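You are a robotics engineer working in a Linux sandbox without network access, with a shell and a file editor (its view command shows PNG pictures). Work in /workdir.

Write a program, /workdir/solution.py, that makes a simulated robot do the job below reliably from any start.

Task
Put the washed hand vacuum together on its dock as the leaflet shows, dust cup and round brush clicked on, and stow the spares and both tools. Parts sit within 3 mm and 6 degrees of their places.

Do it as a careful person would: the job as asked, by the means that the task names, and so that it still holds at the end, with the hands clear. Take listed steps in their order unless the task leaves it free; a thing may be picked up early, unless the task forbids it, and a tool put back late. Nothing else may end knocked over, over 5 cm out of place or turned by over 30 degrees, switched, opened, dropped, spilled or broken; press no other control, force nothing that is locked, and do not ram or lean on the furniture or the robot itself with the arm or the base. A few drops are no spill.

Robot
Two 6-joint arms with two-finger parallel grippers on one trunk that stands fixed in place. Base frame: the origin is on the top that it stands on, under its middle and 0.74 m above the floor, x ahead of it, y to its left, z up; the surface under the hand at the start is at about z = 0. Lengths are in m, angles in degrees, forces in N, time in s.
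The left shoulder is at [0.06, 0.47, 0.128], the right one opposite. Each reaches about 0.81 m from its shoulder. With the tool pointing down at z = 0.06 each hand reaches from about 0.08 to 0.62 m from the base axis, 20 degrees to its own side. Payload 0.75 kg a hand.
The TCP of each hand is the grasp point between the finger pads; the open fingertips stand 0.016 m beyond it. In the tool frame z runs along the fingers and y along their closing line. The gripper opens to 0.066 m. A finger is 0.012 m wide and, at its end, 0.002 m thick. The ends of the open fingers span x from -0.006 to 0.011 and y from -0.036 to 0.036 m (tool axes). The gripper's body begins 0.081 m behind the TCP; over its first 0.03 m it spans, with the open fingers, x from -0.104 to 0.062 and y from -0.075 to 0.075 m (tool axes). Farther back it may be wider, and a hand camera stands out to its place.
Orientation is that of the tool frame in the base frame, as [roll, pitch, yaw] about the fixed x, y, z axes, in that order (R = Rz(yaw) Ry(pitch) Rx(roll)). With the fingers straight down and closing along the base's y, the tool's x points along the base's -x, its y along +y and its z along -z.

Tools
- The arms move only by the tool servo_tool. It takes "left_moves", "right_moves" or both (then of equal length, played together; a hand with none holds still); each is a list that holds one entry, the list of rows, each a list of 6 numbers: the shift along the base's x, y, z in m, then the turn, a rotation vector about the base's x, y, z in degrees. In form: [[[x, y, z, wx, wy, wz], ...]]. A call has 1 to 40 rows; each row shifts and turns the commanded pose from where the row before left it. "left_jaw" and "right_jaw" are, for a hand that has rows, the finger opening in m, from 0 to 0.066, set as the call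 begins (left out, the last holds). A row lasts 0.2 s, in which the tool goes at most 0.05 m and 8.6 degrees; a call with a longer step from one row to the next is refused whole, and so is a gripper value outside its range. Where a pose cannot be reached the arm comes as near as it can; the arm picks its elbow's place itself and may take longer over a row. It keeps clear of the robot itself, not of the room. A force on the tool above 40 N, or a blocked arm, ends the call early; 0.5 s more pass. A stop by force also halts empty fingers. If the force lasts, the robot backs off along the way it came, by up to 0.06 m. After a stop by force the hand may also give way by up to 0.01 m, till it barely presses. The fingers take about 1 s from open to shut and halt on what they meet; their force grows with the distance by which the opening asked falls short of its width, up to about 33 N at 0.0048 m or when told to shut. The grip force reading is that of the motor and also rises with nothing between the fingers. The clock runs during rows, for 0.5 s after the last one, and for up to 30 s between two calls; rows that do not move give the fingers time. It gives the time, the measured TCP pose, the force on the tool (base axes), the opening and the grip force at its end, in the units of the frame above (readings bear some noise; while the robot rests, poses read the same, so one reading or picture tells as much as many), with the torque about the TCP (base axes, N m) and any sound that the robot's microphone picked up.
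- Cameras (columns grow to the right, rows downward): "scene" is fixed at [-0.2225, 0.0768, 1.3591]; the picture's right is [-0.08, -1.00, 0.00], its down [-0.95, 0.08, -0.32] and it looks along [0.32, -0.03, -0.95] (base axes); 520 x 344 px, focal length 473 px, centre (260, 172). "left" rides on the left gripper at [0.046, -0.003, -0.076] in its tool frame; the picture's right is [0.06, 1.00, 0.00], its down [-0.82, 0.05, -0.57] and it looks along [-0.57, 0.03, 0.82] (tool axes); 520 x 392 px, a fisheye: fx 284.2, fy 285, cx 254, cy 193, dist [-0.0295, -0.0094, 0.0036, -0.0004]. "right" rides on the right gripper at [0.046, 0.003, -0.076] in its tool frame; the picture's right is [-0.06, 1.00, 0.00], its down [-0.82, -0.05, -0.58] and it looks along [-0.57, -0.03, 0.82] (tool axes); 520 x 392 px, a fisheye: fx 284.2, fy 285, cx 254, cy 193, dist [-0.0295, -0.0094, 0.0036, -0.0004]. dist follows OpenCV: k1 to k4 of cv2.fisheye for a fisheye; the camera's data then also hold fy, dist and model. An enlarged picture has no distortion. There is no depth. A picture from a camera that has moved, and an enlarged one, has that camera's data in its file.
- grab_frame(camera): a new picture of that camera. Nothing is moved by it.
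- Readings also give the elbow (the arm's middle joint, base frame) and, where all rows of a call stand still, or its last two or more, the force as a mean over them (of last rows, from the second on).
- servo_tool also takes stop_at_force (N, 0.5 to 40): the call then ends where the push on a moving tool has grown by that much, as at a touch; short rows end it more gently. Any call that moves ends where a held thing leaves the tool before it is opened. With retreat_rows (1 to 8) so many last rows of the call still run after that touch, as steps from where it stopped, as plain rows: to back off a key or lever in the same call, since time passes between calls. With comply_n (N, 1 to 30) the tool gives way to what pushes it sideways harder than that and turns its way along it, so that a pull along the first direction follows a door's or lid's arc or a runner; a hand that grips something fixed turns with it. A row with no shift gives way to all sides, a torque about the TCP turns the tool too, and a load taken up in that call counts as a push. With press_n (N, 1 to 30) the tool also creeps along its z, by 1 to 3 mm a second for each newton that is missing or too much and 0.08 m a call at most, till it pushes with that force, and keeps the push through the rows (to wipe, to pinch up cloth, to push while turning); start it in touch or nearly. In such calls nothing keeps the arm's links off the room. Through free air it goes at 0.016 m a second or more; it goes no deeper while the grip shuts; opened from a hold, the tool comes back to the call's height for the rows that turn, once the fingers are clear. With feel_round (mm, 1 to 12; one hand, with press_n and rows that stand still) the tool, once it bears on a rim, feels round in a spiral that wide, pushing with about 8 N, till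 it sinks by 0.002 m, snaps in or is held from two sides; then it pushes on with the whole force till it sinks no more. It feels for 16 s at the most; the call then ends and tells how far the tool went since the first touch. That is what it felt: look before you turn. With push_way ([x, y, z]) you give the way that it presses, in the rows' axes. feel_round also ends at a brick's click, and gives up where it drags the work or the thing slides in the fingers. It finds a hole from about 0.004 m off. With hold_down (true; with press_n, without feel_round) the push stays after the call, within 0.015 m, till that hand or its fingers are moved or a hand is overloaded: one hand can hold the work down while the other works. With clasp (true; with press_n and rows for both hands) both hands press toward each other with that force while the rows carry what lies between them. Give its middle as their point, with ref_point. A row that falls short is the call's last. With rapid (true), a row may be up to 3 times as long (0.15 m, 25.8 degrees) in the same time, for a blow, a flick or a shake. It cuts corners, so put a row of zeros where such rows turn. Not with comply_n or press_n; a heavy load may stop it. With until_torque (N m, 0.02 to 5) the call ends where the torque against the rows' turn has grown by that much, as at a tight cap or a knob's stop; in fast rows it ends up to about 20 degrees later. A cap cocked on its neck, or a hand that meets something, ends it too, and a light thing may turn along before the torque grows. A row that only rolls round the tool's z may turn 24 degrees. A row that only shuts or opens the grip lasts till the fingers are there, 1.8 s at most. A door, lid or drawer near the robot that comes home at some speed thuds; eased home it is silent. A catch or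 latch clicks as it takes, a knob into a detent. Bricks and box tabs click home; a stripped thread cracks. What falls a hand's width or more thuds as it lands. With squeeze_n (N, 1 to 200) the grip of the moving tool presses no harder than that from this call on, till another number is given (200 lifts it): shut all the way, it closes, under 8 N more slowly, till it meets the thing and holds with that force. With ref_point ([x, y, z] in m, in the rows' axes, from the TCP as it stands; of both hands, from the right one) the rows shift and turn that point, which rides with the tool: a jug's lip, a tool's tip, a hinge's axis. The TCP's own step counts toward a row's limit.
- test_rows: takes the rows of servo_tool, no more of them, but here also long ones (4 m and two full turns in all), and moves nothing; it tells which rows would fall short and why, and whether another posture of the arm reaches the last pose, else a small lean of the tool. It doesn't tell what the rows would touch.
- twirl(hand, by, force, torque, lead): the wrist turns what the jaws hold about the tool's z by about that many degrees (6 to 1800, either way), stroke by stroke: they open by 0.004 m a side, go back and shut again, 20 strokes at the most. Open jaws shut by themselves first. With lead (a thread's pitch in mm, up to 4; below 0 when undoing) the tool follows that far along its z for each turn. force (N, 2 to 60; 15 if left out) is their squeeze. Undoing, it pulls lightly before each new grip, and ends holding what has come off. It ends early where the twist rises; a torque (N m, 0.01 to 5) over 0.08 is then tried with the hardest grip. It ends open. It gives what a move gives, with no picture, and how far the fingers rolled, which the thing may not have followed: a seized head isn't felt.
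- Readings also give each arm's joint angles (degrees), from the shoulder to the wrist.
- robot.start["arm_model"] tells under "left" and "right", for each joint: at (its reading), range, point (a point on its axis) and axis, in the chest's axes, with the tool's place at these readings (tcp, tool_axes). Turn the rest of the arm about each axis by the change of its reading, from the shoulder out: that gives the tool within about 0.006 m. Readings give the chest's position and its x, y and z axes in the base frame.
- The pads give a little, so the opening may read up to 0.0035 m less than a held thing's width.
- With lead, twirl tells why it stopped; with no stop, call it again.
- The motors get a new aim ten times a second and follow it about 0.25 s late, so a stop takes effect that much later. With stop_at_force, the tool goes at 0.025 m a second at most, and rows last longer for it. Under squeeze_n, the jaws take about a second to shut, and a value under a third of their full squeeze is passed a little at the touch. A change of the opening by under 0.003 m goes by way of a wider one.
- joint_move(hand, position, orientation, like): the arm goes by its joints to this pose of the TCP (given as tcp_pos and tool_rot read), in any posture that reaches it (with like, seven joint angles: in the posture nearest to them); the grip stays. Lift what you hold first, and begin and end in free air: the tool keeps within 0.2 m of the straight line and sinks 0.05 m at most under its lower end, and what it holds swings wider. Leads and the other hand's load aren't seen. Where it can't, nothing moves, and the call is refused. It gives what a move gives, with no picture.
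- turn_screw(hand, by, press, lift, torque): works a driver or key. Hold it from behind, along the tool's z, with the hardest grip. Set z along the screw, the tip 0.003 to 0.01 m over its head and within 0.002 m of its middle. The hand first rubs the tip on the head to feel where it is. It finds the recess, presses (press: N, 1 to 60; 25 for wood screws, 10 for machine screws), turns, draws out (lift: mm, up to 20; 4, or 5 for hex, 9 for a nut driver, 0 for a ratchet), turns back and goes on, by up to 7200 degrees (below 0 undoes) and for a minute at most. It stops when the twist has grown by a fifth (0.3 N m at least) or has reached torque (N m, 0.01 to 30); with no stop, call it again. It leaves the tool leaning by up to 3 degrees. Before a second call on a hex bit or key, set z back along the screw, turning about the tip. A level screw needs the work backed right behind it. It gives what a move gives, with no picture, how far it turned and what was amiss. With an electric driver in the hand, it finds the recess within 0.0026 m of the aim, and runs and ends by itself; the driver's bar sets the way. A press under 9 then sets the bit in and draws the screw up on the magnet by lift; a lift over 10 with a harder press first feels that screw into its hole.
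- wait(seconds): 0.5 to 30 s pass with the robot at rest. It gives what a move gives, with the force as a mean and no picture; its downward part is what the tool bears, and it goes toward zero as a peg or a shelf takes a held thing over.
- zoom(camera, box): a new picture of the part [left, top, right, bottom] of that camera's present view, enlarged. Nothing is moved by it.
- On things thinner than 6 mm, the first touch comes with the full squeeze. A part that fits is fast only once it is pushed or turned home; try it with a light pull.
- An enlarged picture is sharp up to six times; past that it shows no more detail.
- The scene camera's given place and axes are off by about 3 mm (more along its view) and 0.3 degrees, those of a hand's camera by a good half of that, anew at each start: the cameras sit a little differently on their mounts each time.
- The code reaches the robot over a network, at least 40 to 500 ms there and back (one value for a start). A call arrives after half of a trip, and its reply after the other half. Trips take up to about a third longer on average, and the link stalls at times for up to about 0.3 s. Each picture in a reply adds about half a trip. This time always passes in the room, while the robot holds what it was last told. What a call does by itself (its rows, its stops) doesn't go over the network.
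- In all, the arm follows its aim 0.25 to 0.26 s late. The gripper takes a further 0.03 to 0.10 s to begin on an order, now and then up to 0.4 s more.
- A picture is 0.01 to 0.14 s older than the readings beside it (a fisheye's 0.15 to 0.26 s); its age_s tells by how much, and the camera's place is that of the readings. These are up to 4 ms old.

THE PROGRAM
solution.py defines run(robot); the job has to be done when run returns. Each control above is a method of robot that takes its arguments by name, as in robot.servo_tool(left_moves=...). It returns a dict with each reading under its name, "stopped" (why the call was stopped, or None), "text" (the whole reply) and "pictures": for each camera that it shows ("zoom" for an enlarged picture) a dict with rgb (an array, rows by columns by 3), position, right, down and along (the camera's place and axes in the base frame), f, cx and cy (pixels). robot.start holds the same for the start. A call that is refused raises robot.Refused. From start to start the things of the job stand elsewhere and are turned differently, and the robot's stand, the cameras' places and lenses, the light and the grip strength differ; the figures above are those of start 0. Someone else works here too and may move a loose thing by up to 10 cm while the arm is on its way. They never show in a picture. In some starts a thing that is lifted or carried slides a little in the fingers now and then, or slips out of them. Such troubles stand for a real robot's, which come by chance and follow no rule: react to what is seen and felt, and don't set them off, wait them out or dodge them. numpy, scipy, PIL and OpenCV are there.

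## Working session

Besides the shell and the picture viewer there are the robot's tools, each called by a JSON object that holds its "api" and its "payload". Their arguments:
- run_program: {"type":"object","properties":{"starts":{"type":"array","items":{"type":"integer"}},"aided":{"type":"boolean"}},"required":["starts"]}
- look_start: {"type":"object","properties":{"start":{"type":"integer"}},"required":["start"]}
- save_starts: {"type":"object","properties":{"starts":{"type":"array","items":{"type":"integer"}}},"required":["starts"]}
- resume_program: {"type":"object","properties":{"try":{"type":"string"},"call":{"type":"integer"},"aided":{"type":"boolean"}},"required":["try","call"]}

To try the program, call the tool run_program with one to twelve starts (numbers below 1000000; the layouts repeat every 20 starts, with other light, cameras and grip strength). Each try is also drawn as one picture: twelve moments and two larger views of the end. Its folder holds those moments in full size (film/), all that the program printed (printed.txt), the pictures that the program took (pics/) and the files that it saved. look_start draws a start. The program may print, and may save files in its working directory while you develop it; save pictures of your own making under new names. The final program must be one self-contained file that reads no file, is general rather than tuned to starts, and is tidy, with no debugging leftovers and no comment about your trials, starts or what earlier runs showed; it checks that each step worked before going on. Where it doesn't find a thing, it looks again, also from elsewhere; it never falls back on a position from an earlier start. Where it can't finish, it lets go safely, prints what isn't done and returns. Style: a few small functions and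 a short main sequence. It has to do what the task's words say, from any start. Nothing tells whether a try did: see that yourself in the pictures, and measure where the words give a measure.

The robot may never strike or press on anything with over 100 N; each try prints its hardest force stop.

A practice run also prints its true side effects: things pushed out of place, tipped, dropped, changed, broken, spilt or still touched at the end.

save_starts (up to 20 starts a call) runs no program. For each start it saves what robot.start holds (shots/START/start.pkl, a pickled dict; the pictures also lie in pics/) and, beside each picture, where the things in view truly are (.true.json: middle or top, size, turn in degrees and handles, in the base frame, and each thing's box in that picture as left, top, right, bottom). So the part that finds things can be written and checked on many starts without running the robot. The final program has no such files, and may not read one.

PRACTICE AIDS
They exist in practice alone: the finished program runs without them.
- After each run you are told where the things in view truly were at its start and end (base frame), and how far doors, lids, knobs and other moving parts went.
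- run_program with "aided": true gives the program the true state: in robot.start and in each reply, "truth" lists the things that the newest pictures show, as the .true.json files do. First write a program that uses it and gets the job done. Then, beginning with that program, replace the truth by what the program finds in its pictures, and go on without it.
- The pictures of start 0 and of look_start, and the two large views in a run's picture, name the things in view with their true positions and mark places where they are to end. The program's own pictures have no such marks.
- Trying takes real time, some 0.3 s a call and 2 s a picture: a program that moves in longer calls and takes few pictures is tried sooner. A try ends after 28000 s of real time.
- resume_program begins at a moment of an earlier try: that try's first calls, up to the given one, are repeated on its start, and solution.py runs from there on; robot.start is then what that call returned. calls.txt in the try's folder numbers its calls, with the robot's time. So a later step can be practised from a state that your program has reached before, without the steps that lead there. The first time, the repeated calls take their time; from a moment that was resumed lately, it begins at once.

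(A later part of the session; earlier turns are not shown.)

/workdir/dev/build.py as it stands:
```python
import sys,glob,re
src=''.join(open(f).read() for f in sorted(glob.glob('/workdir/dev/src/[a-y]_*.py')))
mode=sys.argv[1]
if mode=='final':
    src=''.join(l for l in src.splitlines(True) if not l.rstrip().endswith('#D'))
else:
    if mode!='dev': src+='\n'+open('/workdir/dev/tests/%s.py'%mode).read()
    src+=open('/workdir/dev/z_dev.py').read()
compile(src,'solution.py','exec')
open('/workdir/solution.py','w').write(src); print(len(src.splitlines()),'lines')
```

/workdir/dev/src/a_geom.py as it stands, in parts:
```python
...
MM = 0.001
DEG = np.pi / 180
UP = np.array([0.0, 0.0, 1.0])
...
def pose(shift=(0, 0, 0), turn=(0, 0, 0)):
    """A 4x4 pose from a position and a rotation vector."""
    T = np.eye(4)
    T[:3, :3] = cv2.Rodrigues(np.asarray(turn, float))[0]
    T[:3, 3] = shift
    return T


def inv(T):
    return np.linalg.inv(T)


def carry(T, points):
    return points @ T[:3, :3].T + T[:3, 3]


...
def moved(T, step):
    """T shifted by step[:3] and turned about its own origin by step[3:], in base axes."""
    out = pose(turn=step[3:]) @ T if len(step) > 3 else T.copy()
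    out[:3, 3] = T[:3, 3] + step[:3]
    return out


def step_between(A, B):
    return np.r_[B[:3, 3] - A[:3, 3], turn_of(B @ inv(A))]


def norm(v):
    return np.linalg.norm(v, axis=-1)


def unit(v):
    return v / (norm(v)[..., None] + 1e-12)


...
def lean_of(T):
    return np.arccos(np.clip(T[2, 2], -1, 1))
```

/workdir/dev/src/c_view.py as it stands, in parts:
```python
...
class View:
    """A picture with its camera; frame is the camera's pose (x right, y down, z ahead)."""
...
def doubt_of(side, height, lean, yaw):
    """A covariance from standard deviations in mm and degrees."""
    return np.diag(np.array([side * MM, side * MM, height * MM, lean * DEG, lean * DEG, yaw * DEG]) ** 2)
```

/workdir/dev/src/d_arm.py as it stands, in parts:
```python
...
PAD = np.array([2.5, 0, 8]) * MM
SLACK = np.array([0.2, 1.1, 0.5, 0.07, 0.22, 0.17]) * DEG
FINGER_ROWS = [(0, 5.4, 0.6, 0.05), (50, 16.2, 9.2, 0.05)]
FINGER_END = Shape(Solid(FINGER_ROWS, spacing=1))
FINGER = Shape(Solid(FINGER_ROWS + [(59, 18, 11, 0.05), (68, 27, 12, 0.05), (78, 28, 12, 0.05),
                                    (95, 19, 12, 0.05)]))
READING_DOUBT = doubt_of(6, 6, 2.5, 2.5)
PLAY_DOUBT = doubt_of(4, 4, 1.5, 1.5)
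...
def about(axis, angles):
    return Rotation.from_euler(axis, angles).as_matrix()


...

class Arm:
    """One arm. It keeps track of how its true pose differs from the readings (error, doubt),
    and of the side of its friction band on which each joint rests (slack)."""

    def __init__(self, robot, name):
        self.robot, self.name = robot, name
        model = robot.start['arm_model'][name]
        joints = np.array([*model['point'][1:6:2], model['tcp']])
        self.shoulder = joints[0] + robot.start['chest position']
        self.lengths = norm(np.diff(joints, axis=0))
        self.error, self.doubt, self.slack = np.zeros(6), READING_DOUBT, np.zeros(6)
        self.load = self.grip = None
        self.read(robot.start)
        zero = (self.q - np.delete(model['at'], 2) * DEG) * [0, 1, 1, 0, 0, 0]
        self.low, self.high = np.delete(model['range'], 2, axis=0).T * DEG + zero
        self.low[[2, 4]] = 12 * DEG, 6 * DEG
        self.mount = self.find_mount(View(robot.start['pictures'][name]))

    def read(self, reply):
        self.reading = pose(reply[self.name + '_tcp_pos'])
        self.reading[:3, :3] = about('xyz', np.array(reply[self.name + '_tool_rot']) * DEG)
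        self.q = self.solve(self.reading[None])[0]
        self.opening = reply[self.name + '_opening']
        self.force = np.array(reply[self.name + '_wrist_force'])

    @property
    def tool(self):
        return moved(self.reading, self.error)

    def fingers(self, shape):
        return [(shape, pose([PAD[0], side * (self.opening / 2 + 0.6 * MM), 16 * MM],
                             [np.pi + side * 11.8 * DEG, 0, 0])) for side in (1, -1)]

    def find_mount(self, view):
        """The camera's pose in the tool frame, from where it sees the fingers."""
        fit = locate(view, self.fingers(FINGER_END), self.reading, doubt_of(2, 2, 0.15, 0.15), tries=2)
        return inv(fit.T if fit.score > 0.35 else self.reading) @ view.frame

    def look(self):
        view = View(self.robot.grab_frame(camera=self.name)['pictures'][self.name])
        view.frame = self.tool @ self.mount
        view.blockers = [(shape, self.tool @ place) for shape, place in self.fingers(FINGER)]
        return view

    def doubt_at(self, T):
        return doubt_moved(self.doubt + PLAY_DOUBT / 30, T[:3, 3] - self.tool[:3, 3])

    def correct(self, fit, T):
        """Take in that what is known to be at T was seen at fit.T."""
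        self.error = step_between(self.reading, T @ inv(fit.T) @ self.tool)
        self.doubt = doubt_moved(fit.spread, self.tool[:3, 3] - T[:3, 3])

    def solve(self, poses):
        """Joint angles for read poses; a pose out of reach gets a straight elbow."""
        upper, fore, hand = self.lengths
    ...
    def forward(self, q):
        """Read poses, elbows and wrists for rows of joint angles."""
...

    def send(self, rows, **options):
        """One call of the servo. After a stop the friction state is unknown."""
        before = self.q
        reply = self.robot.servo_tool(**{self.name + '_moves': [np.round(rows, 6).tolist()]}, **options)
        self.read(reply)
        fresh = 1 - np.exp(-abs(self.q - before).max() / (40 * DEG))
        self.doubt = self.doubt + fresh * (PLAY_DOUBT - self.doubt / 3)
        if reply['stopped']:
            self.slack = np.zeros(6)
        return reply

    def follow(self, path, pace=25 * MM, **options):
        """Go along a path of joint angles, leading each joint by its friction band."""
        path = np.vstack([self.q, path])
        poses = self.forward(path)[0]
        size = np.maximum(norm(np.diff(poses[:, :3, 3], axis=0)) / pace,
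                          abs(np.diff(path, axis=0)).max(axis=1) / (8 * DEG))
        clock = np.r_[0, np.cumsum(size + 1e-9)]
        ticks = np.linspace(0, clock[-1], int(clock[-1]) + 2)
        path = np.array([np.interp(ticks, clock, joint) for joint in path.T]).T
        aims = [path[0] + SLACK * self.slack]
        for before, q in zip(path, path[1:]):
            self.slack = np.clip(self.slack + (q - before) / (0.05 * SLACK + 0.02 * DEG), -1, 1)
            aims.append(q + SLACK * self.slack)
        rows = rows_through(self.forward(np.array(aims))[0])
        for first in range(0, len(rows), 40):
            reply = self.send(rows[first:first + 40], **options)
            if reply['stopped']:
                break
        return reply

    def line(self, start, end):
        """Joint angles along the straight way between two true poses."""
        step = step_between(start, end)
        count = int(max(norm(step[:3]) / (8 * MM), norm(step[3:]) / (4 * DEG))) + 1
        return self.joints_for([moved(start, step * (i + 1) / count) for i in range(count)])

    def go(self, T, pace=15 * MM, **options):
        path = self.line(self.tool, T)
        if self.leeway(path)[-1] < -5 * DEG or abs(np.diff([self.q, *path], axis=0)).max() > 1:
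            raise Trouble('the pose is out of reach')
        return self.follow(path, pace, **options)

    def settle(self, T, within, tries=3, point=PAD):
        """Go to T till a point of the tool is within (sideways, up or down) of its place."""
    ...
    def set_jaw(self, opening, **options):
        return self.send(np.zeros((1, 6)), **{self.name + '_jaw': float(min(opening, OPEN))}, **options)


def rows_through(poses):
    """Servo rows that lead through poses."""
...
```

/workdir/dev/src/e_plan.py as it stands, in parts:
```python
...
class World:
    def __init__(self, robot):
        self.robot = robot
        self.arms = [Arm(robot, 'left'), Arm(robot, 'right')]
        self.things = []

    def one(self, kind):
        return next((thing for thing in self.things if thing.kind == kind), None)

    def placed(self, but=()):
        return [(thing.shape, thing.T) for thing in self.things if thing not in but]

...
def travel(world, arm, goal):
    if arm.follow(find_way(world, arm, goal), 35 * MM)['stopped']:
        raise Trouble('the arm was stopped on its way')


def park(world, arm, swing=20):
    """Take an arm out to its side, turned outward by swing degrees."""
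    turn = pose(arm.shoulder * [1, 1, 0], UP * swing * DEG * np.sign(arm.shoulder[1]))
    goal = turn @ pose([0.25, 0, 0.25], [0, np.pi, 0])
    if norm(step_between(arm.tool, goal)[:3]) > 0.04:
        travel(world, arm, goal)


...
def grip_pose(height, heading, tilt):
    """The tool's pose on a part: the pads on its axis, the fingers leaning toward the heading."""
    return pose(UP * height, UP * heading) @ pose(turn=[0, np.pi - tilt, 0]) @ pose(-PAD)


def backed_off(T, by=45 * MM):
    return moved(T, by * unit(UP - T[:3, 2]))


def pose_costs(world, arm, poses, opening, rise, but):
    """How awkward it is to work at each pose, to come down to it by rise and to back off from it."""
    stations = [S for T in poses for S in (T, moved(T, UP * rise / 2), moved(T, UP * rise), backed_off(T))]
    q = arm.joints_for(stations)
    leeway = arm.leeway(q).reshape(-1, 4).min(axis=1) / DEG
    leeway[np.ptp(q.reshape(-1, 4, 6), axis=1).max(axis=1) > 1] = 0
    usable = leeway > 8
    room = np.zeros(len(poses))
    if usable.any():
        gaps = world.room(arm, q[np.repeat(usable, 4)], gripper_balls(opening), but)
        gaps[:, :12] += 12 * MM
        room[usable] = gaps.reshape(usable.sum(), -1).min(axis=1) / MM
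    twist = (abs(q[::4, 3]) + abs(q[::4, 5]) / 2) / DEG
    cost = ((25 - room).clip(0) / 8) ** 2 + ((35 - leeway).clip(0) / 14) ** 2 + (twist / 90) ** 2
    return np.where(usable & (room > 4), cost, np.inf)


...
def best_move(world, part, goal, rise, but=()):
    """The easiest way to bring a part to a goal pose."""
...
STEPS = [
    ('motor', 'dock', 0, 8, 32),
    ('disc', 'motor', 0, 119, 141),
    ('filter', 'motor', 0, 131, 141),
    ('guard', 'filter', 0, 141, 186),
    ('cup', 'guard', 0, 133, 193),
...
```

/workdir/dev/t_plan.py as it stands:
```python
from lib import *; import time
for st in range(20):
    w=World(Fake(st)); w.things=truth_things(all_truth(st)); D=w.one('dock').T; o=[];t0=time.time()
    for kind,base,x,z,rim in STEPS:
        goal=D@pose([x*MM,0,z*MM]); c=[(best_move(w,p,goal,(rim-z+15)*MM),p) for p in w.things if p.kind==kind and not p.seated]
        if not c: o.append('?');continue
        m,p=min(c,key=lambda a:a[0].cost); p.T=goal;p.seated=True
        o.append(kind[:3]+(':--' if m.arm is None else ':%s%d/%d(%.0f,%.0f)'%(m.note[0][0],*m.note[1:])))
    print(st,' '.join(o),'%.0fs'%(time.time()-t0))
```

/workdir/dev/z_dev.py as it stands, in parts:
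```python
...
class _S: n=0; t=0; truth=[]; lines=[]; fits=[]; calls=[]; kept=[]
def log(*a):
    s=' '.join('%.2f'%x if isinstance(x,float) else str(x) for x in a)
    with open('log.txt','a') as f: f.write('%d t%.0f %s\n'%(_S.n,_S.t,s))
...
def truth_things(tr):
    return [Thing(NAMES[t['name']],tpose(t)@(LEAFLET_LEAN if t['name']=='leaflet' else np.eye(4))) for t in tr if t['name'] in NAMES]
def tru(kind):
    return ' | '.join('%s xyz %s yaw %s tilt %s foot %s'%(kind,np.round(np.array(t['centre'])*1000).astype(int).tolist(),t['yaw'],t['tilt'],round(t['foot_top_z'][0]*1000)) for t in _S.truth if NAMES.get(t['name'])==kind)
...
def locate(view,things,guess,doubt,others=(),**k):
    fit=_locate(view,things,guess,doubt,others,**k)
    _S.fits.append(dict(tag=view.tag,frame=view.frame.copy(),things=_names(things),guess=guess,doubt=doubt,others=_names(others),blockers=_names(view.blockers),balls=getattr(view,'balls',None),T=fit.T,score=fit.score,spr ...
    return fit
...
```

```bash
cd /workdir; cat runs/010_start*/log.txt
```

```text
0 t0 way 1 36 -3.00 0.49
1 t4 way 1 35 -3.00 0.13
49 t56 0 0.10 
 [ 0.59  0.06  0.16  0.11 -0.01  0.   -0.02 -0.11 -0.01 -0.05 -0.01 -0.09 -0.16 -0.12 -0.01 -0.01  0.16  0.13  0.03  0.13  0.08  0.1   0.05] 
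 [ 0.05  0.01  0.02  0.02  0.02  0.02 -0.01  0.   -0.01 -0.01 -0.02 -0.01 -0.01 -0.01  0.01  0.01  0.01  0.01  0.01  0.01  0.01  0.01  0.  ] 
 [ 1.12  0.33  0.59  0.22 -0.42 -0.08]
95 t101 1 0.45 
 [ 3.49  0.33  0.43  0.38  0.56  0.03 -0.04 -0.04 -0.02  0.01 -0.03 -0.22 -0.79 -0.13 -0.03 -0.05 -0.02 -0.    0.    0.58  0.04  0.55  0.17] 
 [ 0.21  0.06  0.02  0.05  0.03  0.01  0.03  0.01 -0.05 -0.01 -0.07 -0.06 -0.04 -0.02 -0.05 -0.01  0.   -0.01  0.04  0.03  0.04  0.03  0.05] 
 [ 0.07  5.51 -0.06 -0.2  -0.05  0.19]
141 t146 2 0.22 
 [ 1.91  0.27 -0.02  0.07  0.47  0.03 -0.04 -0.3  -0.05 -0.06 -0.29 -0.37 -0.04 -0.34 -0.05 -0.04  0.26  0.07  0.36  0.11  0.23  0.16  0.07] 
 [ 0.1   0.1   0.06  0.13 -0.01 -0.01 -0.08  0.01 -0.08 -0.13 -0.13 -0.13  0.1  -0.1  -0.02  0.09  0.01 -0.    0.1   0.07  0.1   0.1   0.15] 
 [ 0.01  0.65  2.84 -0.16  0.11  0.  ]
187 t192 3 0.10 
 [ 0.96  0.    0.   -0.    0.09  0.12  0.   -0.   -0.14 -0.    0.06  0.    0.   -0.32  0.    0.   -0.   -0.05  0.2   0.   -0.    0.32 -0.  ] 
 [ 0.18 -0.    0.   -0.   -0.    0.   -0.    0.   -0.12  0.    0.    0.    0.    0.01  0.   -0.   -0.   -0.01 -0.   -0.   -0.    0.    0.  ] 
 [ 0.07  0.29 -0.07  1.31  0.37  0.01]
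233 t237 4 0.12 
 [ 0.36  0.    0.52  0.02  0.    0.    0.15 -0.12 -0.22 -0.12  0.   -0.33 -0.02  0.    0.01  0.    0.   -0.02  0.1   0.    0.07 -0.01  0.68] 
 [ 0.21 -0.06  0.12  0.02  0.02  0.02  0.06  0.05 -0.    0.    0.01  0.   -0.02  0.    0.04 -0.12 -0.    0.1   0.01 -0.06  0.02 -0.02 -0.12] 
 [ 0.02 -0.06  0.3   0.32  1.36  0.08]
0 t0 way 1 36 -3.00 0.44
1 t4 way 1 35 -3.00 0.10
49 t70 0 0.10 
 [ 0.66  0.22  0.07  0.01  0.15  0.01  0.02 -0.01 -0.18 -0.03 -0.11 -0.18  0.03 -0.01 -0.01  0.04 -0.    0.09  0.06  0.13  0.02  0.11  0.09] 
 [ 0.03  0.01 -0.    0.01  0.03  0.01 -0.02 -0.02 -0.02 -0.02 -0.02 -0.01 -0.02 -0.14  0.01  0.02  0.01  0.03 -0.    0.02  0.01  0.01  0.01] 
 [ 1.08 -1.11  0.52 -0.03 -0.31  0.27]
95 t130 1 0.45 
 [ 2.84  0.76  0.45  0.13  0.51  0.08 -0.05 -0.   -0.03 -0.19 -0.41 -0.11 -0.28 -0.34 -0.   -0.05  0.02  0.01  0.15  0.41  0.04  0.61  0.35] 
 [ 0.1   0.03  0.05  0.15  0.02  0.07  0.02 -0.   -0.02 -0.08 -0.08 -0.11 -0.13 -0.08 -0.02 -0.05  0.    0.02  0.02  0.13  0.14  0.02 -0.06] 
 [ 0.08  5.    0.25  0.17 -0.45 -0.07]
141 t189 2 0.22 
 [ 1.29  0.07  0.17  0.1   0.52 -0.04 -0.05 -0.08 -0.06 -0.11 -0.51 -0.16 -0.09  0.03 -0.09  0.13  0.11  0.05  0.54  0.3  -0.04 -0.09 -0.  ] 
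 [ 0.36  0.18  0.02  0.05  0.16 -0.04 -0.15 -0.03 -0.14 -0.07 -0.05 -0.13 -0.13 -0.11  0.08  0.12 -0.01  0.01  0.02  0.2   0.12  0.07  0.2 ] 
 [ 0.08  0.76  2.71 -0.09  0.34  0.12]
187 t249 3 0.10 
 [ 0.6  -0.    0.   -0.    0.62  0.01 -0.09  0.    0.   -0.19  0.    0.01  0.   -0.03 -0.2   0.    0.    0.   -0.   -0.01  0.   -0.01 -0.01] 
 [ 0.12 -0.   -0.01 -0.    0.    0.    0.   -0.    0.   -0.13  0.    0.    0.    0.01  0.    0.   -0.    0.2  -0.   -0.   -0.   -0.   -0.  ] 
 [ 0.03  0.09  0.45  0.9  -0.25 -0.02]
233 t308 4 0.12 
 [ 1.36 -0.1   0.   -0.03 -0.02 -0.03  0.    0.03  0.01  0.07 -0.09  0.    0.02 -0.61  0.07  0.24  0.02  0.    0.15  0.02  0.12  0.15 -0.  ] 
 [ 0.18  0.08 -0.03  0.12 -0.    0.    0.02  0.02 -0.07  0.08 -0.11  0.   -0.01 -0.05 -0.06  0.14  0.02 -0.03  0.02 -0.03 -0.08 -0.    0.02] 
 [-0.11  0.   -0.14  0.58  1.62 -0.18]
```

```bash
cd /workdir/dev; cat > /tmp/a.py <<'E'
import sys; sys.path.insert(0,'/workdir/dev')
from lib import *
np.set_printoptions(precision=1)
o=pickle.load(open('/workdir/runs/010_start2/out.pkl','rb'))
C=np.zeros(3);p0=None
for n,name,kw,r in o['calls'][2:]:
    if name=='servo_tool': C+=np.sum(kw['left_moves'][0],0)[:3]; continue
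    p=np.array(r['left_tcp_pos']); p0=p if p0 is None else p0
    if n<50 or n>140: print(n,C*1000,(p-p0-C)*1000,r['left_joint angles'])
E
python /tmp/a.py
```

```text
3 [0. 0. 0.] [0. 0. 0.] [61.0, 11.4, 0.0, 83.3, 1.3, 61.3, -1.1]
5 [7.6 4.2 0. ] [-2.9 -1.5 -0.5] [60.4, 11.5, 0.0, 83.3, 1.3, 61.2, -1.2]
7 [8.4 4.6 0. ] [-3.3 -1.4 -0.8] [60.3, 11.5, 0.0, 83.4, 1.3, 61.2, -1.2]
9 [9.1 5.1 0. ] [-2.7 -1.2 -1.3] [60.1, 11.5, 0.0, 83.4, 1.3, 61.2, -1.2]
11 [9.9 5.5 0. ] [-2.4 -1.  -2. ] [60.0, 11.5, 0.0, 83.5, 1.3, 61.2, -1.4]
13 [10.6  5.9  0. ] [-2.7 -1.1 -2.3] [60.0, 11.6, 0.0, 83.5, 1.2, 61.2, -1.1]
15 [9.9 5.5 0. ] [-1.9 -0.6 -2.4] [60.0, 11.6, 0.0, 83.5, 1.2, 61.2, -1.1]
17 [9.1 5.1 0. ] [-1.1 -0.1 -2.6] [60.0, 11.6, 0.0, 83.5, 1.1, 61.2, -0.9]
19 [8.4 4.6 0. ] [-1.5 -0.2 -2.9] [60.1, 11.6, 0.0, 83.5, 1.1, 61.2, -1.0]
21 [7.6 4.2 0. ] [-1.   0.4 -3.1] [60.1, 11.6, 0.0, 83.5, 1.1, 61.3, -1.0]
23 [6.9 3.8 0. ] [-0.7  0.3 -3.3] [60.2, 11.7, 0.0, 83.5, 1.1, 61.3, -1.0]
25 [6.1 3.4 0. ] [-0.1  0.6 -3.5] [60.2, 11.7, 0.0, 83.5, 1.1, 61.4, -1.0]
27 [5.3 2.9 0. ] [ 0.3  0.1 -4.3] [60.3, 11.7, 0.0, 83.7, 1.2, 60.8, -1.3]
29 [4.6 2.5 0. ] [-0.3 -0.3 -4.8] [60.5, 11.7, 0.0, 83.7, 1.2, 60.8, -1.3]
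31 [3.8 2.1 0. ] [-0.9 -0.3 -5.2] [60.6, 11.7, 0.0, 83.8, 1.2, 60.8, -1.2]
33 [4.6 2.5 0. ] [-1.7 -0.7 -5.5] [60.6, 11.7, 0.0, 83.8, 1.2, 60.8, -1.2]
35 [5.3 2.9 0. ] [-2.1 -0.9 -5.6] [60.6, 11.7, 0.0, 83.9, 1.2, 60.8, -1.3]
37 [6.1 3.4 0. ] [-1.8 -0.8 -5.9] [60.4, 11.7, 0.0, 83.9, 1.2, 60.7, -1.4]
39 [6.9 3.8 0. ] [-2.2 -0.8 -6.1] [60.3, 11.7, 0.0, 83.9, 1.3, 60.7, -1.4]
41 [7.6 4.2 0. ] [-2.6 -0.9 -6.2] [60.3, 11.7, 0.0, 84.0, 1.3, 60.7, -1.4]
43 [8.4 4.6 0. ] [-2.6 -0.7 -6.1] [60.1, 11.7, 0.0, 83.9, 1.4, 60.8, -1.4]
45 [9.1 5.1 0. ] [-2.6 -0.9 -6.2] [60.0, 11.7, 0.0, 83.9, 1.5, 60.8, -1.4]
47 [9.9 5.5 0. ] [-2.7 -0.9 -6.2] [59.9, 11.8, 0.0, 83.9, 1.5, 60.8, -1.5]
49 [10.6  5.9  0. ] [-1.7 -0.5 -6.2] [59.9, 11.8, 0.0, 83.9, 1.0, 60.8, -1.0]
141 [  6.3  13.3 -73.9] [-1.9 -0.9 -3. ] [59.8, 18.0, 0.0, 86.6, 1.4, 60.9, -1.2]
143 [  9.   14.8 -73.9] [-1.5 -0.4 -3.1] [59.8, 18.0, 0.0, 86.6, 0.2, 61.1, -1.0]
145 [  9.2  15.  -73.9] [-1.8 -0.6 -3.2] [59.8, 18.0, 0.0, 86.6, 0.2, 61.1, -1.0]
147 [  9.5  15.2 -73.9] [-2.2 -0.8 -3.4] [59.8, 18.0, 0.0, 86.6, 0.2, 61.1, -1.0]
149 [  9.7  15.3 -73.9] [-2.4 -0.8 -3.6] [59.8, 18.0, 0.0, 86.6, 0.2, 61.1, -1.0]
151 [ 10.   15.5 -73.9] [-2.7 -0.7 -4.1] [59.8, 18.1, 0.0, 86.6, 0.1, 61.1, -1.4]
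153 [  9.7  15.3 -73.9] [-2.3 -0.3 -4.4] [59.8, 18.1, 0.0, 86.7, 0.1, 61.1, -1.4]
155 [  9.5  15.2 -73.9] [-2.3  0.  -4.9] [59.8, 18.1, 0.0, 86.7, 0.1, 61.1, -1.4]
157 [  9.2  15.  -73.9] [-2.1  0.3 -5.1] [59.8, 18.1, 0.0, 86.7, 0.1, 61.1, -1.4]
159 [  9.   14.8 -73.9] [-2.5  0.6 -4.9] [59.8, 18.1, 0.0, 86.7, 0.2, 61.2, -1.2]
161 [  8.7  14.7 -73.9] [-2.1  0.7 -4.9] [59.8, 18.1, 0.0, 86.7, 0.3, 61.2, -1.2]
163 [  8.4  14.5 -73.9] [-1.7  0.6 -4.6] [59.8, 18.1, 0.0, 86.7, 0.3, 61.2, -1.1]
165 [  8.2  14.4 -73.9] [-1.5  0.6 -4.6] [59.8, 18.1, 0.0, 86.6, 0.3, 61.2, -1.1]
167 [  7.9  14.2 -73.9] [-1.3  0.8 -4.6] [59.8, 18.1, 0.0, 86.6, 0.3, 61.2, -1.1]
169 [  7.6  14.1 -73.9] [-1.6  0.2 -4.5] [59.8, 18.1, 0.0, 86.6, 0.6, 61.2, -1.1]
171 [  7.9  14.2 -73.9] [-1.9 -0.  -4.4] [59.8, 18.1, 0.0, 86.5, 0.6, 61.3, -1.1]
173 [  8.2  14.4 -73.9] [-2.3 -0.1 -4.6] [59.8, 18.2, 0.0, 86.6, 0.6, 61.3, -1.1]
175 [  8.4  14.5 -73.9] [-2.4 -0.2 -4.7] [59.8, 18.2, 0.0, 86.5, 0.6, 61.3, -1.2]
177 [  8.7  14.7 -73.9] [-2.2  0.  -4.8] [59.7, 18.2, 0.0, 86.5, 0.6, 61.3, -1.3]
179 [  9.   14.8 -73.9] [-1.7  0.1 -5. ] [59.7, 18.2, 0.0, 86.5, 0.4, 61.3, -1.3]
181 [  9.2  15.  -73.9] [-1.9 -0.1 -5.1] [59.7, 18.2, 0.0, 86.6, 0.4, 61.3, -1.3]
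183 [  9.5  15.2 -73.9] [-2.1 -0.3 -5.3] [59.7, 18.2, 0.0, 86.6, 0.4, 61.2, -1.3]
185 [  9.7  15.3 -73.9] [-1.7  0.1 -5.3] [59.7, 18.2, 0.0, 86.6, 0.1, 61.2, -1.3]
187 [ 10.   15.5 -73.9] [-2.1  0.  -5.4] [59.7, 18.2, 0.0, 86.6, 0.1, 61.2, -1.3]
189 [  8.   19.  -74.9] [-0.7 -0.7 -5.5] [59.7, 18.2, 0.0, 86.8, -0.2, 61.8, -1.2]
191 [  7.8  19.3 -75. ] [-1.2 -0.1 -6.8] [59.7, 18.2, 0.0, 87.0, -0.2, 61.8, -1.2]
193 [  7.6  19.7 -75.1] [-1.8  1.  -7.1] [59.7, 18.2, 0.0, 87.0, -0.2, 62.4, -1.2]
195 [  7.3  20.  -75.2] [-1.5  0.7 -6.8] [59.7, 18.2, 0.0, 86.9, -0.2, 62.4, -1.2]
197 [  7.1  20.4 -75.3] [-1.3  0.3 -6.6] [59.7, 18.2, 0.0, 86.9, -0.2, 62.4, -1.2]
199 [  7.3  20.  -75.2] [-1.5  0.7 -6.6] [59.7, 18.2, 0.0, 86.9, -0.2, 62.5, -1.2]
201 [  7.6  19.7 -75.1] [-1.8  1.1 -6.3] [59.7, 18.2, 0.0, 86.8, -0.2, 62.6, -1.2]
203 [  7.8  19.3 -75. ] [-1.9  1.3 -6.1] [59.7, 18.2, 0.0, 86.8, -0.2, 62.6, -1.2]
205 [  8.   19.  -74.9] [-2.4  0.7 -6.2] [59.7, 18.2, 0.0, 86.8, 0.1, 62.4, -1.3]
207 [  8.2  18.6 -74.8] [-2.5  0.9 -6.3] [59.7, 18.2, 0.0, 86.8, 0.1, 62.3, -1.3]
209 [  8.4  18.3 -74.7] [-2.6  1.1 -6.4] [59.7, 18.2, 0.0, 86.8, 0.1, 62.3, -1.3]
211 [  8.6  17.9 -74.6] [-1.9  0.8 -6.4] [59.8, 18.2, 0.0, 86.8, -0.2, 61.9, -1.1]
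213 [  8.8  17.6 -74.6] [-2.2  1.1 -6.6] [59.8, 18.2, 0.0, 86.8, -0.2, 61.9, -1.1]
215 [  9.   17.2 -74.5] [-2.4  1.5 -6.7] [59.8, 18.2, 0.0, 86.8, -0.2, 61.9, -1.1]
217 [  8.8  17.6 -74.5] [-2.1  0.9 -6.5] [59.8, 18.2, 0.0, 86.8, -0.2, 61.9, -1.1]
219 [  8.6  17.9 -74.6] [-1.8  0.5 -6.3] [59.8, 18.2, 0.0, 86.8, -0.2, 61.9, -1.1]
221 [  8.4  18.3 -74.7] [-1.5  0.2 -6.2] [59.8, 18.2, 0.0, 86.8, -0.2, 61.9, -1.1]
223 [  8.2  18.6 -74.8] [-1.4 -0.  -6.4] [59.8, 18.2, 0.0, 86.8, -0.2, 61.9, -1.1]
225 [  8.   19.  -74.9] [-2.2 -0.2 -6.2] [59.7, 18.2, 0.0, 86.8, 0.1, 62.0, -1.3]
227 [  7.8  19.3 -75. ] [-2.  -0.3 -6.3] [59.7, 18.2, 0.0, 86.8, 0.1, 62.0, -1.3]
229 [  7.6  19.7 -75.1] [-1.   0.1 -6.3] [59.7, 18.2, 0.0, 86.8, -0.2, 62.1, -1.3]
231 [  7.3  20.  -75.2] [-0.7 -0.1 -6.3] [59.7, 18.2, 0.0, 86.8, -0.2, 62.1, -1.3]
233 [  7.1  20.4 -75.3] [-1.2  0.9 -6.3] [59.7, 18.2, 0.0, 86.8, -0.2, 62.7, -1.3]
```

```bash
cd /workdir/dev; python - <<'E'
import re
s=open('src/d_arm.py').read()
a=s.index('class Arm:'); b=s.index('    def doubt_at')
s=s[:a]+'''class Arm:
    """One arm. It keeps track of how its true pose differs from the readings (error, doubt),
    and of the joint angles that its motors are told (aim)."""

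    def __init__(self, robot, name, team):
        self.robot, self.name, self.team = robot, name, team
        model = robot.start['arm_model'][name]
        joints = np.array([*model['point'][1:6:2], model['tcp']])
        self.shoulder = joints[0] + robot.start['chest position']
        self.lengths = norm(np.diff(joints, axis=0))
        self.error, self.doubt = np.zeros(6), READING_DOUBT
        self.load = self.grip = None
        self.read(robot.start)
        self.aim = self.q
        zero = (self.q - np.delete(model['at'], 2) * DEG) * [0, 1, 1, 0, 0, 0]
        self.low, self.high = np.delete(model['range'], 2, axis=0).T * DEG + zero
        self.low[[2, 4]] = 12 * DEG, 6 * DEG
        self.mount = self.find_mount(View(robot.start['pictures'][name]))

    def read(self, reply):
        self.reading = pose(reply[self.name + '_tcp_pos'])
        self.reading[:3, :3] = about('xyz', np.array(reply[self.name + '_tool_rot']) * DEG)
        self.q = self.solve(self.reading[None])[0]
        self.opening = reply[self.name + '_opening']
        self.force = np.array(reply[self.name + '_wrist_force'])

    @property
    def tool(self):
        return moved(self.reading, self.error)

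    def fingers(self, shape):
        return [(shape, pose([PAD[0], side * (self.opening / 2 + 0.6 * MM), 16 * MM],
                             [np.pi + side * 11.8 * DEG, 0, 0])) for side in (1, -1)]

    def find_mount(self, view):
        """How far the camera sits off its given place on the tool, from where it sees the fingers."""
        fit = locate(view, self.fingers(FINGER_END), self.reading, doubt_of(2, 2, 0.15, 0.15), tries=2)
        return inv(fit.T) @ self.reading if fit.score > 0.35 else np.eye(4)

    def look(self, at=None):
        """A picture from the hand, enlarged to show the points given."""
        view = View(self.robot.grab_frame(camera=self.name)['pictures'][self.name])
        view.frame = self.tool @ self.mount @ inv(self.reading) @ view.frame
        view.blockers = [(shape, self.tool @ place) for shape, place in self.fingers(FINGER)]
        return view

'''+s[b:]
a=s.index('    def send('); b=s.index('    def line(')
s=s[:a]+'''    def send(self, rows, **options):
        """One call of the servo."""
        before = self.q
        reply = self.robot.servo_tool(**{self.name + '_moves': [np.round(rows, 6).tolist()]}, **options)
        for arm in self.team:
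            arm.read(reply)
        fresh = 1 - np.exp(-abs(self.q - before).max() / (40 * DEG))
        self.doubt = self.doubt + fresh * (PLAY_DOUBT - self.doubt / 3)
        if reply['stopped']:
            self.aim = self.q
        if self.load:
            self.load.T = self.tool @ self.grip
        return reply

    def drive(self, aims, rest=1, **options):
        """Tell the motors a series of joint angles, then rest for some rows."""
        rows = np.vstack([rows_through(self.forward(np.array([self.aim, *aims]))[0]), np.zeros((rest, 6))])
        self.aim = aims[-1]
        for first in range(0, len(rows), 40):
            reply = self.send(rows[first:first + 40], **options)
            if reply['stopped']:
                break
        return reply

    def follow(self, path, pace=25 * MM, free=True, **options):
        """Go along a path of joint angles, leading each joint by its friction band.
        In free air the motors' aim can lie no farther off than that band."""
        if free:
            self.aim = self.q + np.clip(self.aim - self.q, -1.1 * SLACK - JITTER, 1.1 * SLACK + JITTER)
        path = np.vstack([self.q, path])
        size = np.maximum(norm(np.diff(self.forward(path)[0][:, :3, 3], axis=0)) / pace,
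                          abs(np.diff(path, axis=0)).max(axis=1) / (8 * DEG))
        clock = np.r_[0, np.cumsum(size + 1e-9)]
        ticks = np.linspace(0, clock[-1], int(clock[-1]) + 2)
        path = np.array([np.interp(ticks, clock, joint) for joint in path.T]).T
        side, aims = np.clip((self.aim - self.q) / SLACK, -0.8, 0.8), []
        for before, q in zip(path, path[1:]):
            side = np.clip(side + (q - before) / (0.05 * SLACK + 0.04 * DEG), -1, 1)
            aims.append(q + SLACK * side)
        return self.drive(aims, 3 if len(aims) > 3 else 1, **options)

'''+s[b:]
s=s.replace("SLACK = np.array([0.2, 1.1, 0.5, 0.07, 0.22, 0.17]) * DEG\n","SLACK = np.array([0.2, 1.1, 0.5, 0.07, 0.22, 0.17]) * DEG\nJITTER = np.array([0.03, 0.05, 0.1, 0.2, 0.2, 0.2]) * DEG\n")
open('src/d_arm.py','w').write(s)
s=open('src/e_plan.py').read()
s=s.replace("""        self.arms = [Arm(robot, 'left'), Arm(robot, 'right')]
        self.things = []
""","""        self.things, self.arms = [], []
        self.arms += [Arm(robot, name, self.arms) for name in ('left', 'right')]
""")
s=s.replace("by=45 * MM","by=60 * MM").replace("gaps[:, :12] += 12 * MM","gaps[:, :24] += np.repeat([20, 18, 15, 11, 7, 3], 4) * MM")
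open('src/e_plan.py','w').write(s)
E
cat > tests/first.py <<'E'
def dd(A,B): return step_between(A,B)/[MM,MM,MM,DEG,DEG,DEG]
def sight(world, arm, things, extra=0):
    anchor = things[0].T
    view = arm.look()
    fit = locate(view, [(t.shape, inv(anchor) @ t.T) for t in things], anchor, arm.doubt_at(anchor) + extra, world.placed(things))
    log('sight',things[0].kind,fit.score,fit.count,dd(anchor,fit.T),np.sqrt(fit.spread.diagonal())/[MM,MM,MM,DEG,DEG,DEG])
    if fit.score > 0.3: arm.correct(fit, anchor)
    return view
def inhand(world,arm,view,d):
    part=arm.load; part.T=arm.tool@arm.grip
    fit=locate(view,[(part.shape,np.eye(4))],part.T,d,world.placed([part]))
    log('inhand',fit.score,fit.count,dd(part.T,fit.T))
    if fit.score>0.3: arm.grip=inv(arm.tool)@fit.T; part.T=fit.T
def st(part): return (carry(part.T,UP*part.shape.height/2)/MM,round(lean_of(part.T)/DEG,1),tru(part.kind))
def run(robot):
    w=World(robot); w.things=truth_things(_S.truth)
    dock=w.one('dock')
    for arm in w.arms: park(w,arm)
    robot.grab_frame(camera='scene'); w.things=truth_things(_S.truth); dock=w.one('dock')
    for arm in w.arms:
        d=unit((dock.T[:3,3]-arm.shoulder)*[1,1,0])
        travel(w,arm,pose(dock.T[:3,3]-0.08*d)@grip_pose(0.2,np.arctan2(d[1],d[0]),0))
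        sight(w,arm,[dock]); log('error',arm.error/[MM,MM,MM,DEG,DEG,DEG]); park(w,arm)
    last=None
    for kind,base,x,z,rim in STEPS:
        goal=dock.T@pose([x*MM,0,z*MM])
        m,part=min([(best_move(w,p,goal,(rim-z+15)*MM),p) for p in w.things if p.kind==kind and not p.seated],key=lambda a:a[0].cost)
        if m.arm is None: log('no move',kind); continue
        arm=m.arm; log('=====',kind,m.note)
        if last and last is not arm: park(w,last)
        last=arm
        T=part.T@m.take
        arm.set_jaw(m.width+30*MM); travel(w,arm,backed_off(T))
        sight(w,arm,[part]); arm.go(backed_off(T,40*MM)); sight(w,arm,[part]); arm.go(T,8*MM); log('at',dd(T,arm.tool))
        sight(w,arm,[part]); arm.settle(T,(1*MM,1.5*MM)); log('at',dd(T,arm.tool),tru(kind))
        r=arm.set_jaw(0); log('closed',arm.opening/MM,r[arm.name+'_finger_force'],dd(T,arm.tool))
        arm.load,arm.grip=part,inv(arm.tool)@part.T
        arm.go(moved(T,UP*0.04)); inhand(w,arm,arm.look(),doubt_of(2,2,2,2)); log('lifted',arm.opening/MM,*st(part))
        goal=goal@m.put@inv(m.take)
        over=moved(goal,UP*(rim-z+20)*MM)
        travel(w,arm,over@inv(arm.grip))
        stack=[t for t in w.things if t.seated]+[dock]
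        stack.sort(key=lambda t:t.kind!=base)
        for h in (8,3,3):
            v=sight(w,arm,stack); inhand(w,arm,v,doubt_of(1,1,1,1)); log('over',dd(goal,part.T),*st(part))
            over=moved(goal,UP*(rim-z+h)*MM); arm.go(over@inv(arm.grip),4*MM)
        for h in np.arange(rim-z-1,-9,-4):
            r=arm.go(moved(goal,UP*h*MM)@inv(arm.grip),2*MM,free=False); log('down',h,dd(goal,part.T),arm.force,tru(kind))
        arm.look(); log('in',tru(kind))
        arm.go(moved(arm.tool,UP*0),free=False); arm.load=None
        arm.set_jaw(m.width+14*MM); arm.go(backed_off(arm.tool)); part.T=goal; part.seated=True
        arm.look(); log('end',*st(part))
    park(w,arm); robot.grab_frame(camera='scene')
E
python build.py first; python t_plan.py | head -8
```

```text
846 lines
0 mot:l54/10(2,2) dis:l25/10(2,4) fil:l30/10(2,2) gua:r39/30(3,3) cup:l22/20(2,3) bru:r43/40(4,3) bat:l40/60(5,6) fil:l30/10(2,2) cre:r10/40(3,3) uph:r56/20(3,3) 1s
1 mot:l54/10(2,2) dis:l25/10(2,4) fil:l30/10(2,2) gua:r39/30(3,2) cup:l22/20(2,2) bru:l43/40(3,2) bat:r40/60(5,8) fil:l30/10(2,2) cre:r10/40(4,3) uph:r56/20(3,2) 1s
2 mot:l54/10(2,2) dis:r25/40(4,4) fil:l30/20(2,2) gua:l39/10(2,2) cup:l22/20(2,2) bru:r43/50(4,3) bat:l30/40(4,4) fil:l30/10(2,2) cre:r10/40(3,3) uph:r56/20(3,2) 1s
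3 mot:l54/20(2,3) dis:l25/20(2,5) fil:r30/20(2,2) gua:r39/20(2,2) cup:r22/40(3,2) bru:l43/40(3,3) bat:l30/40(4,3) fil:l30/10(2,2) cre:r10/40(4,3) uph:r56/20(3,3) 1s
4 mot:l54/10(2,2) dis:l25/10(2,4) fil:l30/30(2,2) gua:l39/20(3,2) cup:l22/30(3,2) bru:r43/40(4,2) bat:r30/40(4,3) fil:r30/40(3,4) cre:-- uph:l56/20(3,3) 1s
5 mot:l54/10(2,2) dis:r25/20(2,4) fil:l30/20(3,2) gua:r39/30(3,2) cup:l22/30(3,2) bru:l43/30(3,2) bat:-- fil:l30/10(2,2) cre:r10/40(3,3) uph:r56/20(3,2) 1s
6 mot:l54/10(2,2) dis:l25/10(2,4) fil:l30/20(2,2) gua:l39/20(3,2) cup:l22/30(3,2) bru:l43/30(3,2) bat:l30/40(4,4) fil:l30/10(2,2) cre:r10/40(4,3) uph:r56/20(3,2) 1s
7 mot:l54/20(2,2) dis:l25/10(2,4) fil:l30/20(2,2) gua:l39/20(2,2) cup:l22/30(2,2) bru:r43/40(3,2) bat:-- fil:l30/10(2,2) cre:r10/40(4,3) uph:r56/20(3,2) 1s
```

{"api": "run_program", "payload": {"starts": [7,2], "aided": true}}

```text
start 7: the program ran to its end; ended at 523 s after 316 calls; force stops 0; side effects: none; picture: runs/011_start7/film.png
truly, at the start (base frame, m): charging dock middle [0.345, 0.02, 0.026], turned -91.0 degrees; motor unit middle [0.477, 0.181, 0.067], turned -154.0 degrees; scent disc middle [0.384, 0.269, 0.006], turned -24.0 degrees; pleated filter middle [0.264, 0.256, 0.028], turned -69.0 degrees; mesh guard middle [0.164, 0.089, 0.026], turned 160.0 degrees; spare battery middle [0.222, -0.334, 0.031], turned -35.0 degrees; pleated filter middle [0.173, -0.037, 0.028], turned 155.0 degrees; crevice tool middle [0.249, -0.027, 0.058], turned 89.0 degrees; upholstery tool middle [0.384, -0.18, 0.03], turned -13.0 degrees; dust cup middle [0.535, 0.331, 0.053], turned 59.0 degrees; round dusting brush middle [0.399, -0.27, 0.028], turned -89.0 degrees; leaflet middle [0.633, -0.01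, 0.133], turned -90.0 degrees
truly, at the end (base frame, m): charging dock middle [0.345, 0.02, 0.026], turned -91.0 degrees; motor unit middle [0.346, 0.02, 0.075], turned 177.0 degrees; pleated filter middle [0.348, 0.141, 0.036], turned -63.0 degrees; mesh guard middle [0.346, 0.02, 0.167], turned -175.0 degrees; spare battery middle [0.222, -0.334, 0.031], turned -35.0 degrees; crevice tool middle [0.344, -0.044, 0.09], turned 89.0 degrees; upholstery tool middle [0.343, -0.097, 0.062], turned 89.0 degrees; dust cup middle [0.346, 0.02, 0.186], turned 31.0 degrees; round dusting brush middle [0.494, 0.142, 0.02], turned -78.0 degrees
calls 316 sim 523 real 501 cpu 14

start 2: the program ran to its end; ended at 494 s after 348 calls; force stops 1, the hardest at 40 N; side effects: none; picture: runs/011_start2/film.png
truly, at the start (base frame, m): charging dock middle [0.352, 0.112, 0.026], turned -87.0 degrees; motor unit middle [0.218, 0.276, 0.067], turned 2.0 degrees; scent disc middle [0.378, -0.139, 0.006], turned 21.0 degrees; pleated filter middle [0.375, 0.309, 0.028], turned -118.0 degrees; mesh guard middle [0.225, 0.182, 0.026], turned 108.0 degrees; spare battery middle [0.241, 0.102, 0.031], turned 34.0 degrees; pleated filter middle [0.472, 0.191, 0.028], turned 76.0 degrees; crevice tool middle [0.129, -0.019, 0.058], turned -68.0 degrees; upholstery tool middle [0.253, -0.004, 0.03], turned 0.0 degrees; dust cup middle [0.503, 0.443, 0.053], turned 11.0 degrees; round dusting brush middle [0.454, -0.211, 0.028], turned -12.0 degrees; leaflet middle [0.618, 0.103, 0.133], turned -89.0 degrees
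truly, at the end (base frame, m): charging dock middle [0.353, 0.112, 0.026], turned -87.0 degrees; motor unit middle [0.197, -0.116, 0.026], turned 88.0 degrees; scent disc middle [0.376, -0.141, 0.006], turned 20.0 degrees; pleated filter middle [0.346, 0.234, 0.036], turned -138.0 degrees; mesh guard middle [0.471, 0.02, 0.019], turned 43.0 degrees; spare battery middle [0.369, 0.178, 0.047], turned -86.0 degrees; pleated filter middle [0.504, 0.221, 0.015], turned -170.0 degrees; crevice tool middle [0.356, 0.048, 0.09], turned -91.0 degrees; upholstery tool middle [0.204, -0.163, 0.015], turned -171.0 degrees; dust cup middle [0.471, 0.093, 0.026], turned 36.0 degrees; round dusting brush middle [0.494, -0.037, 0.02], turned 72.0 degrees
calls 348 sim 494 real 459 cpu 18
```

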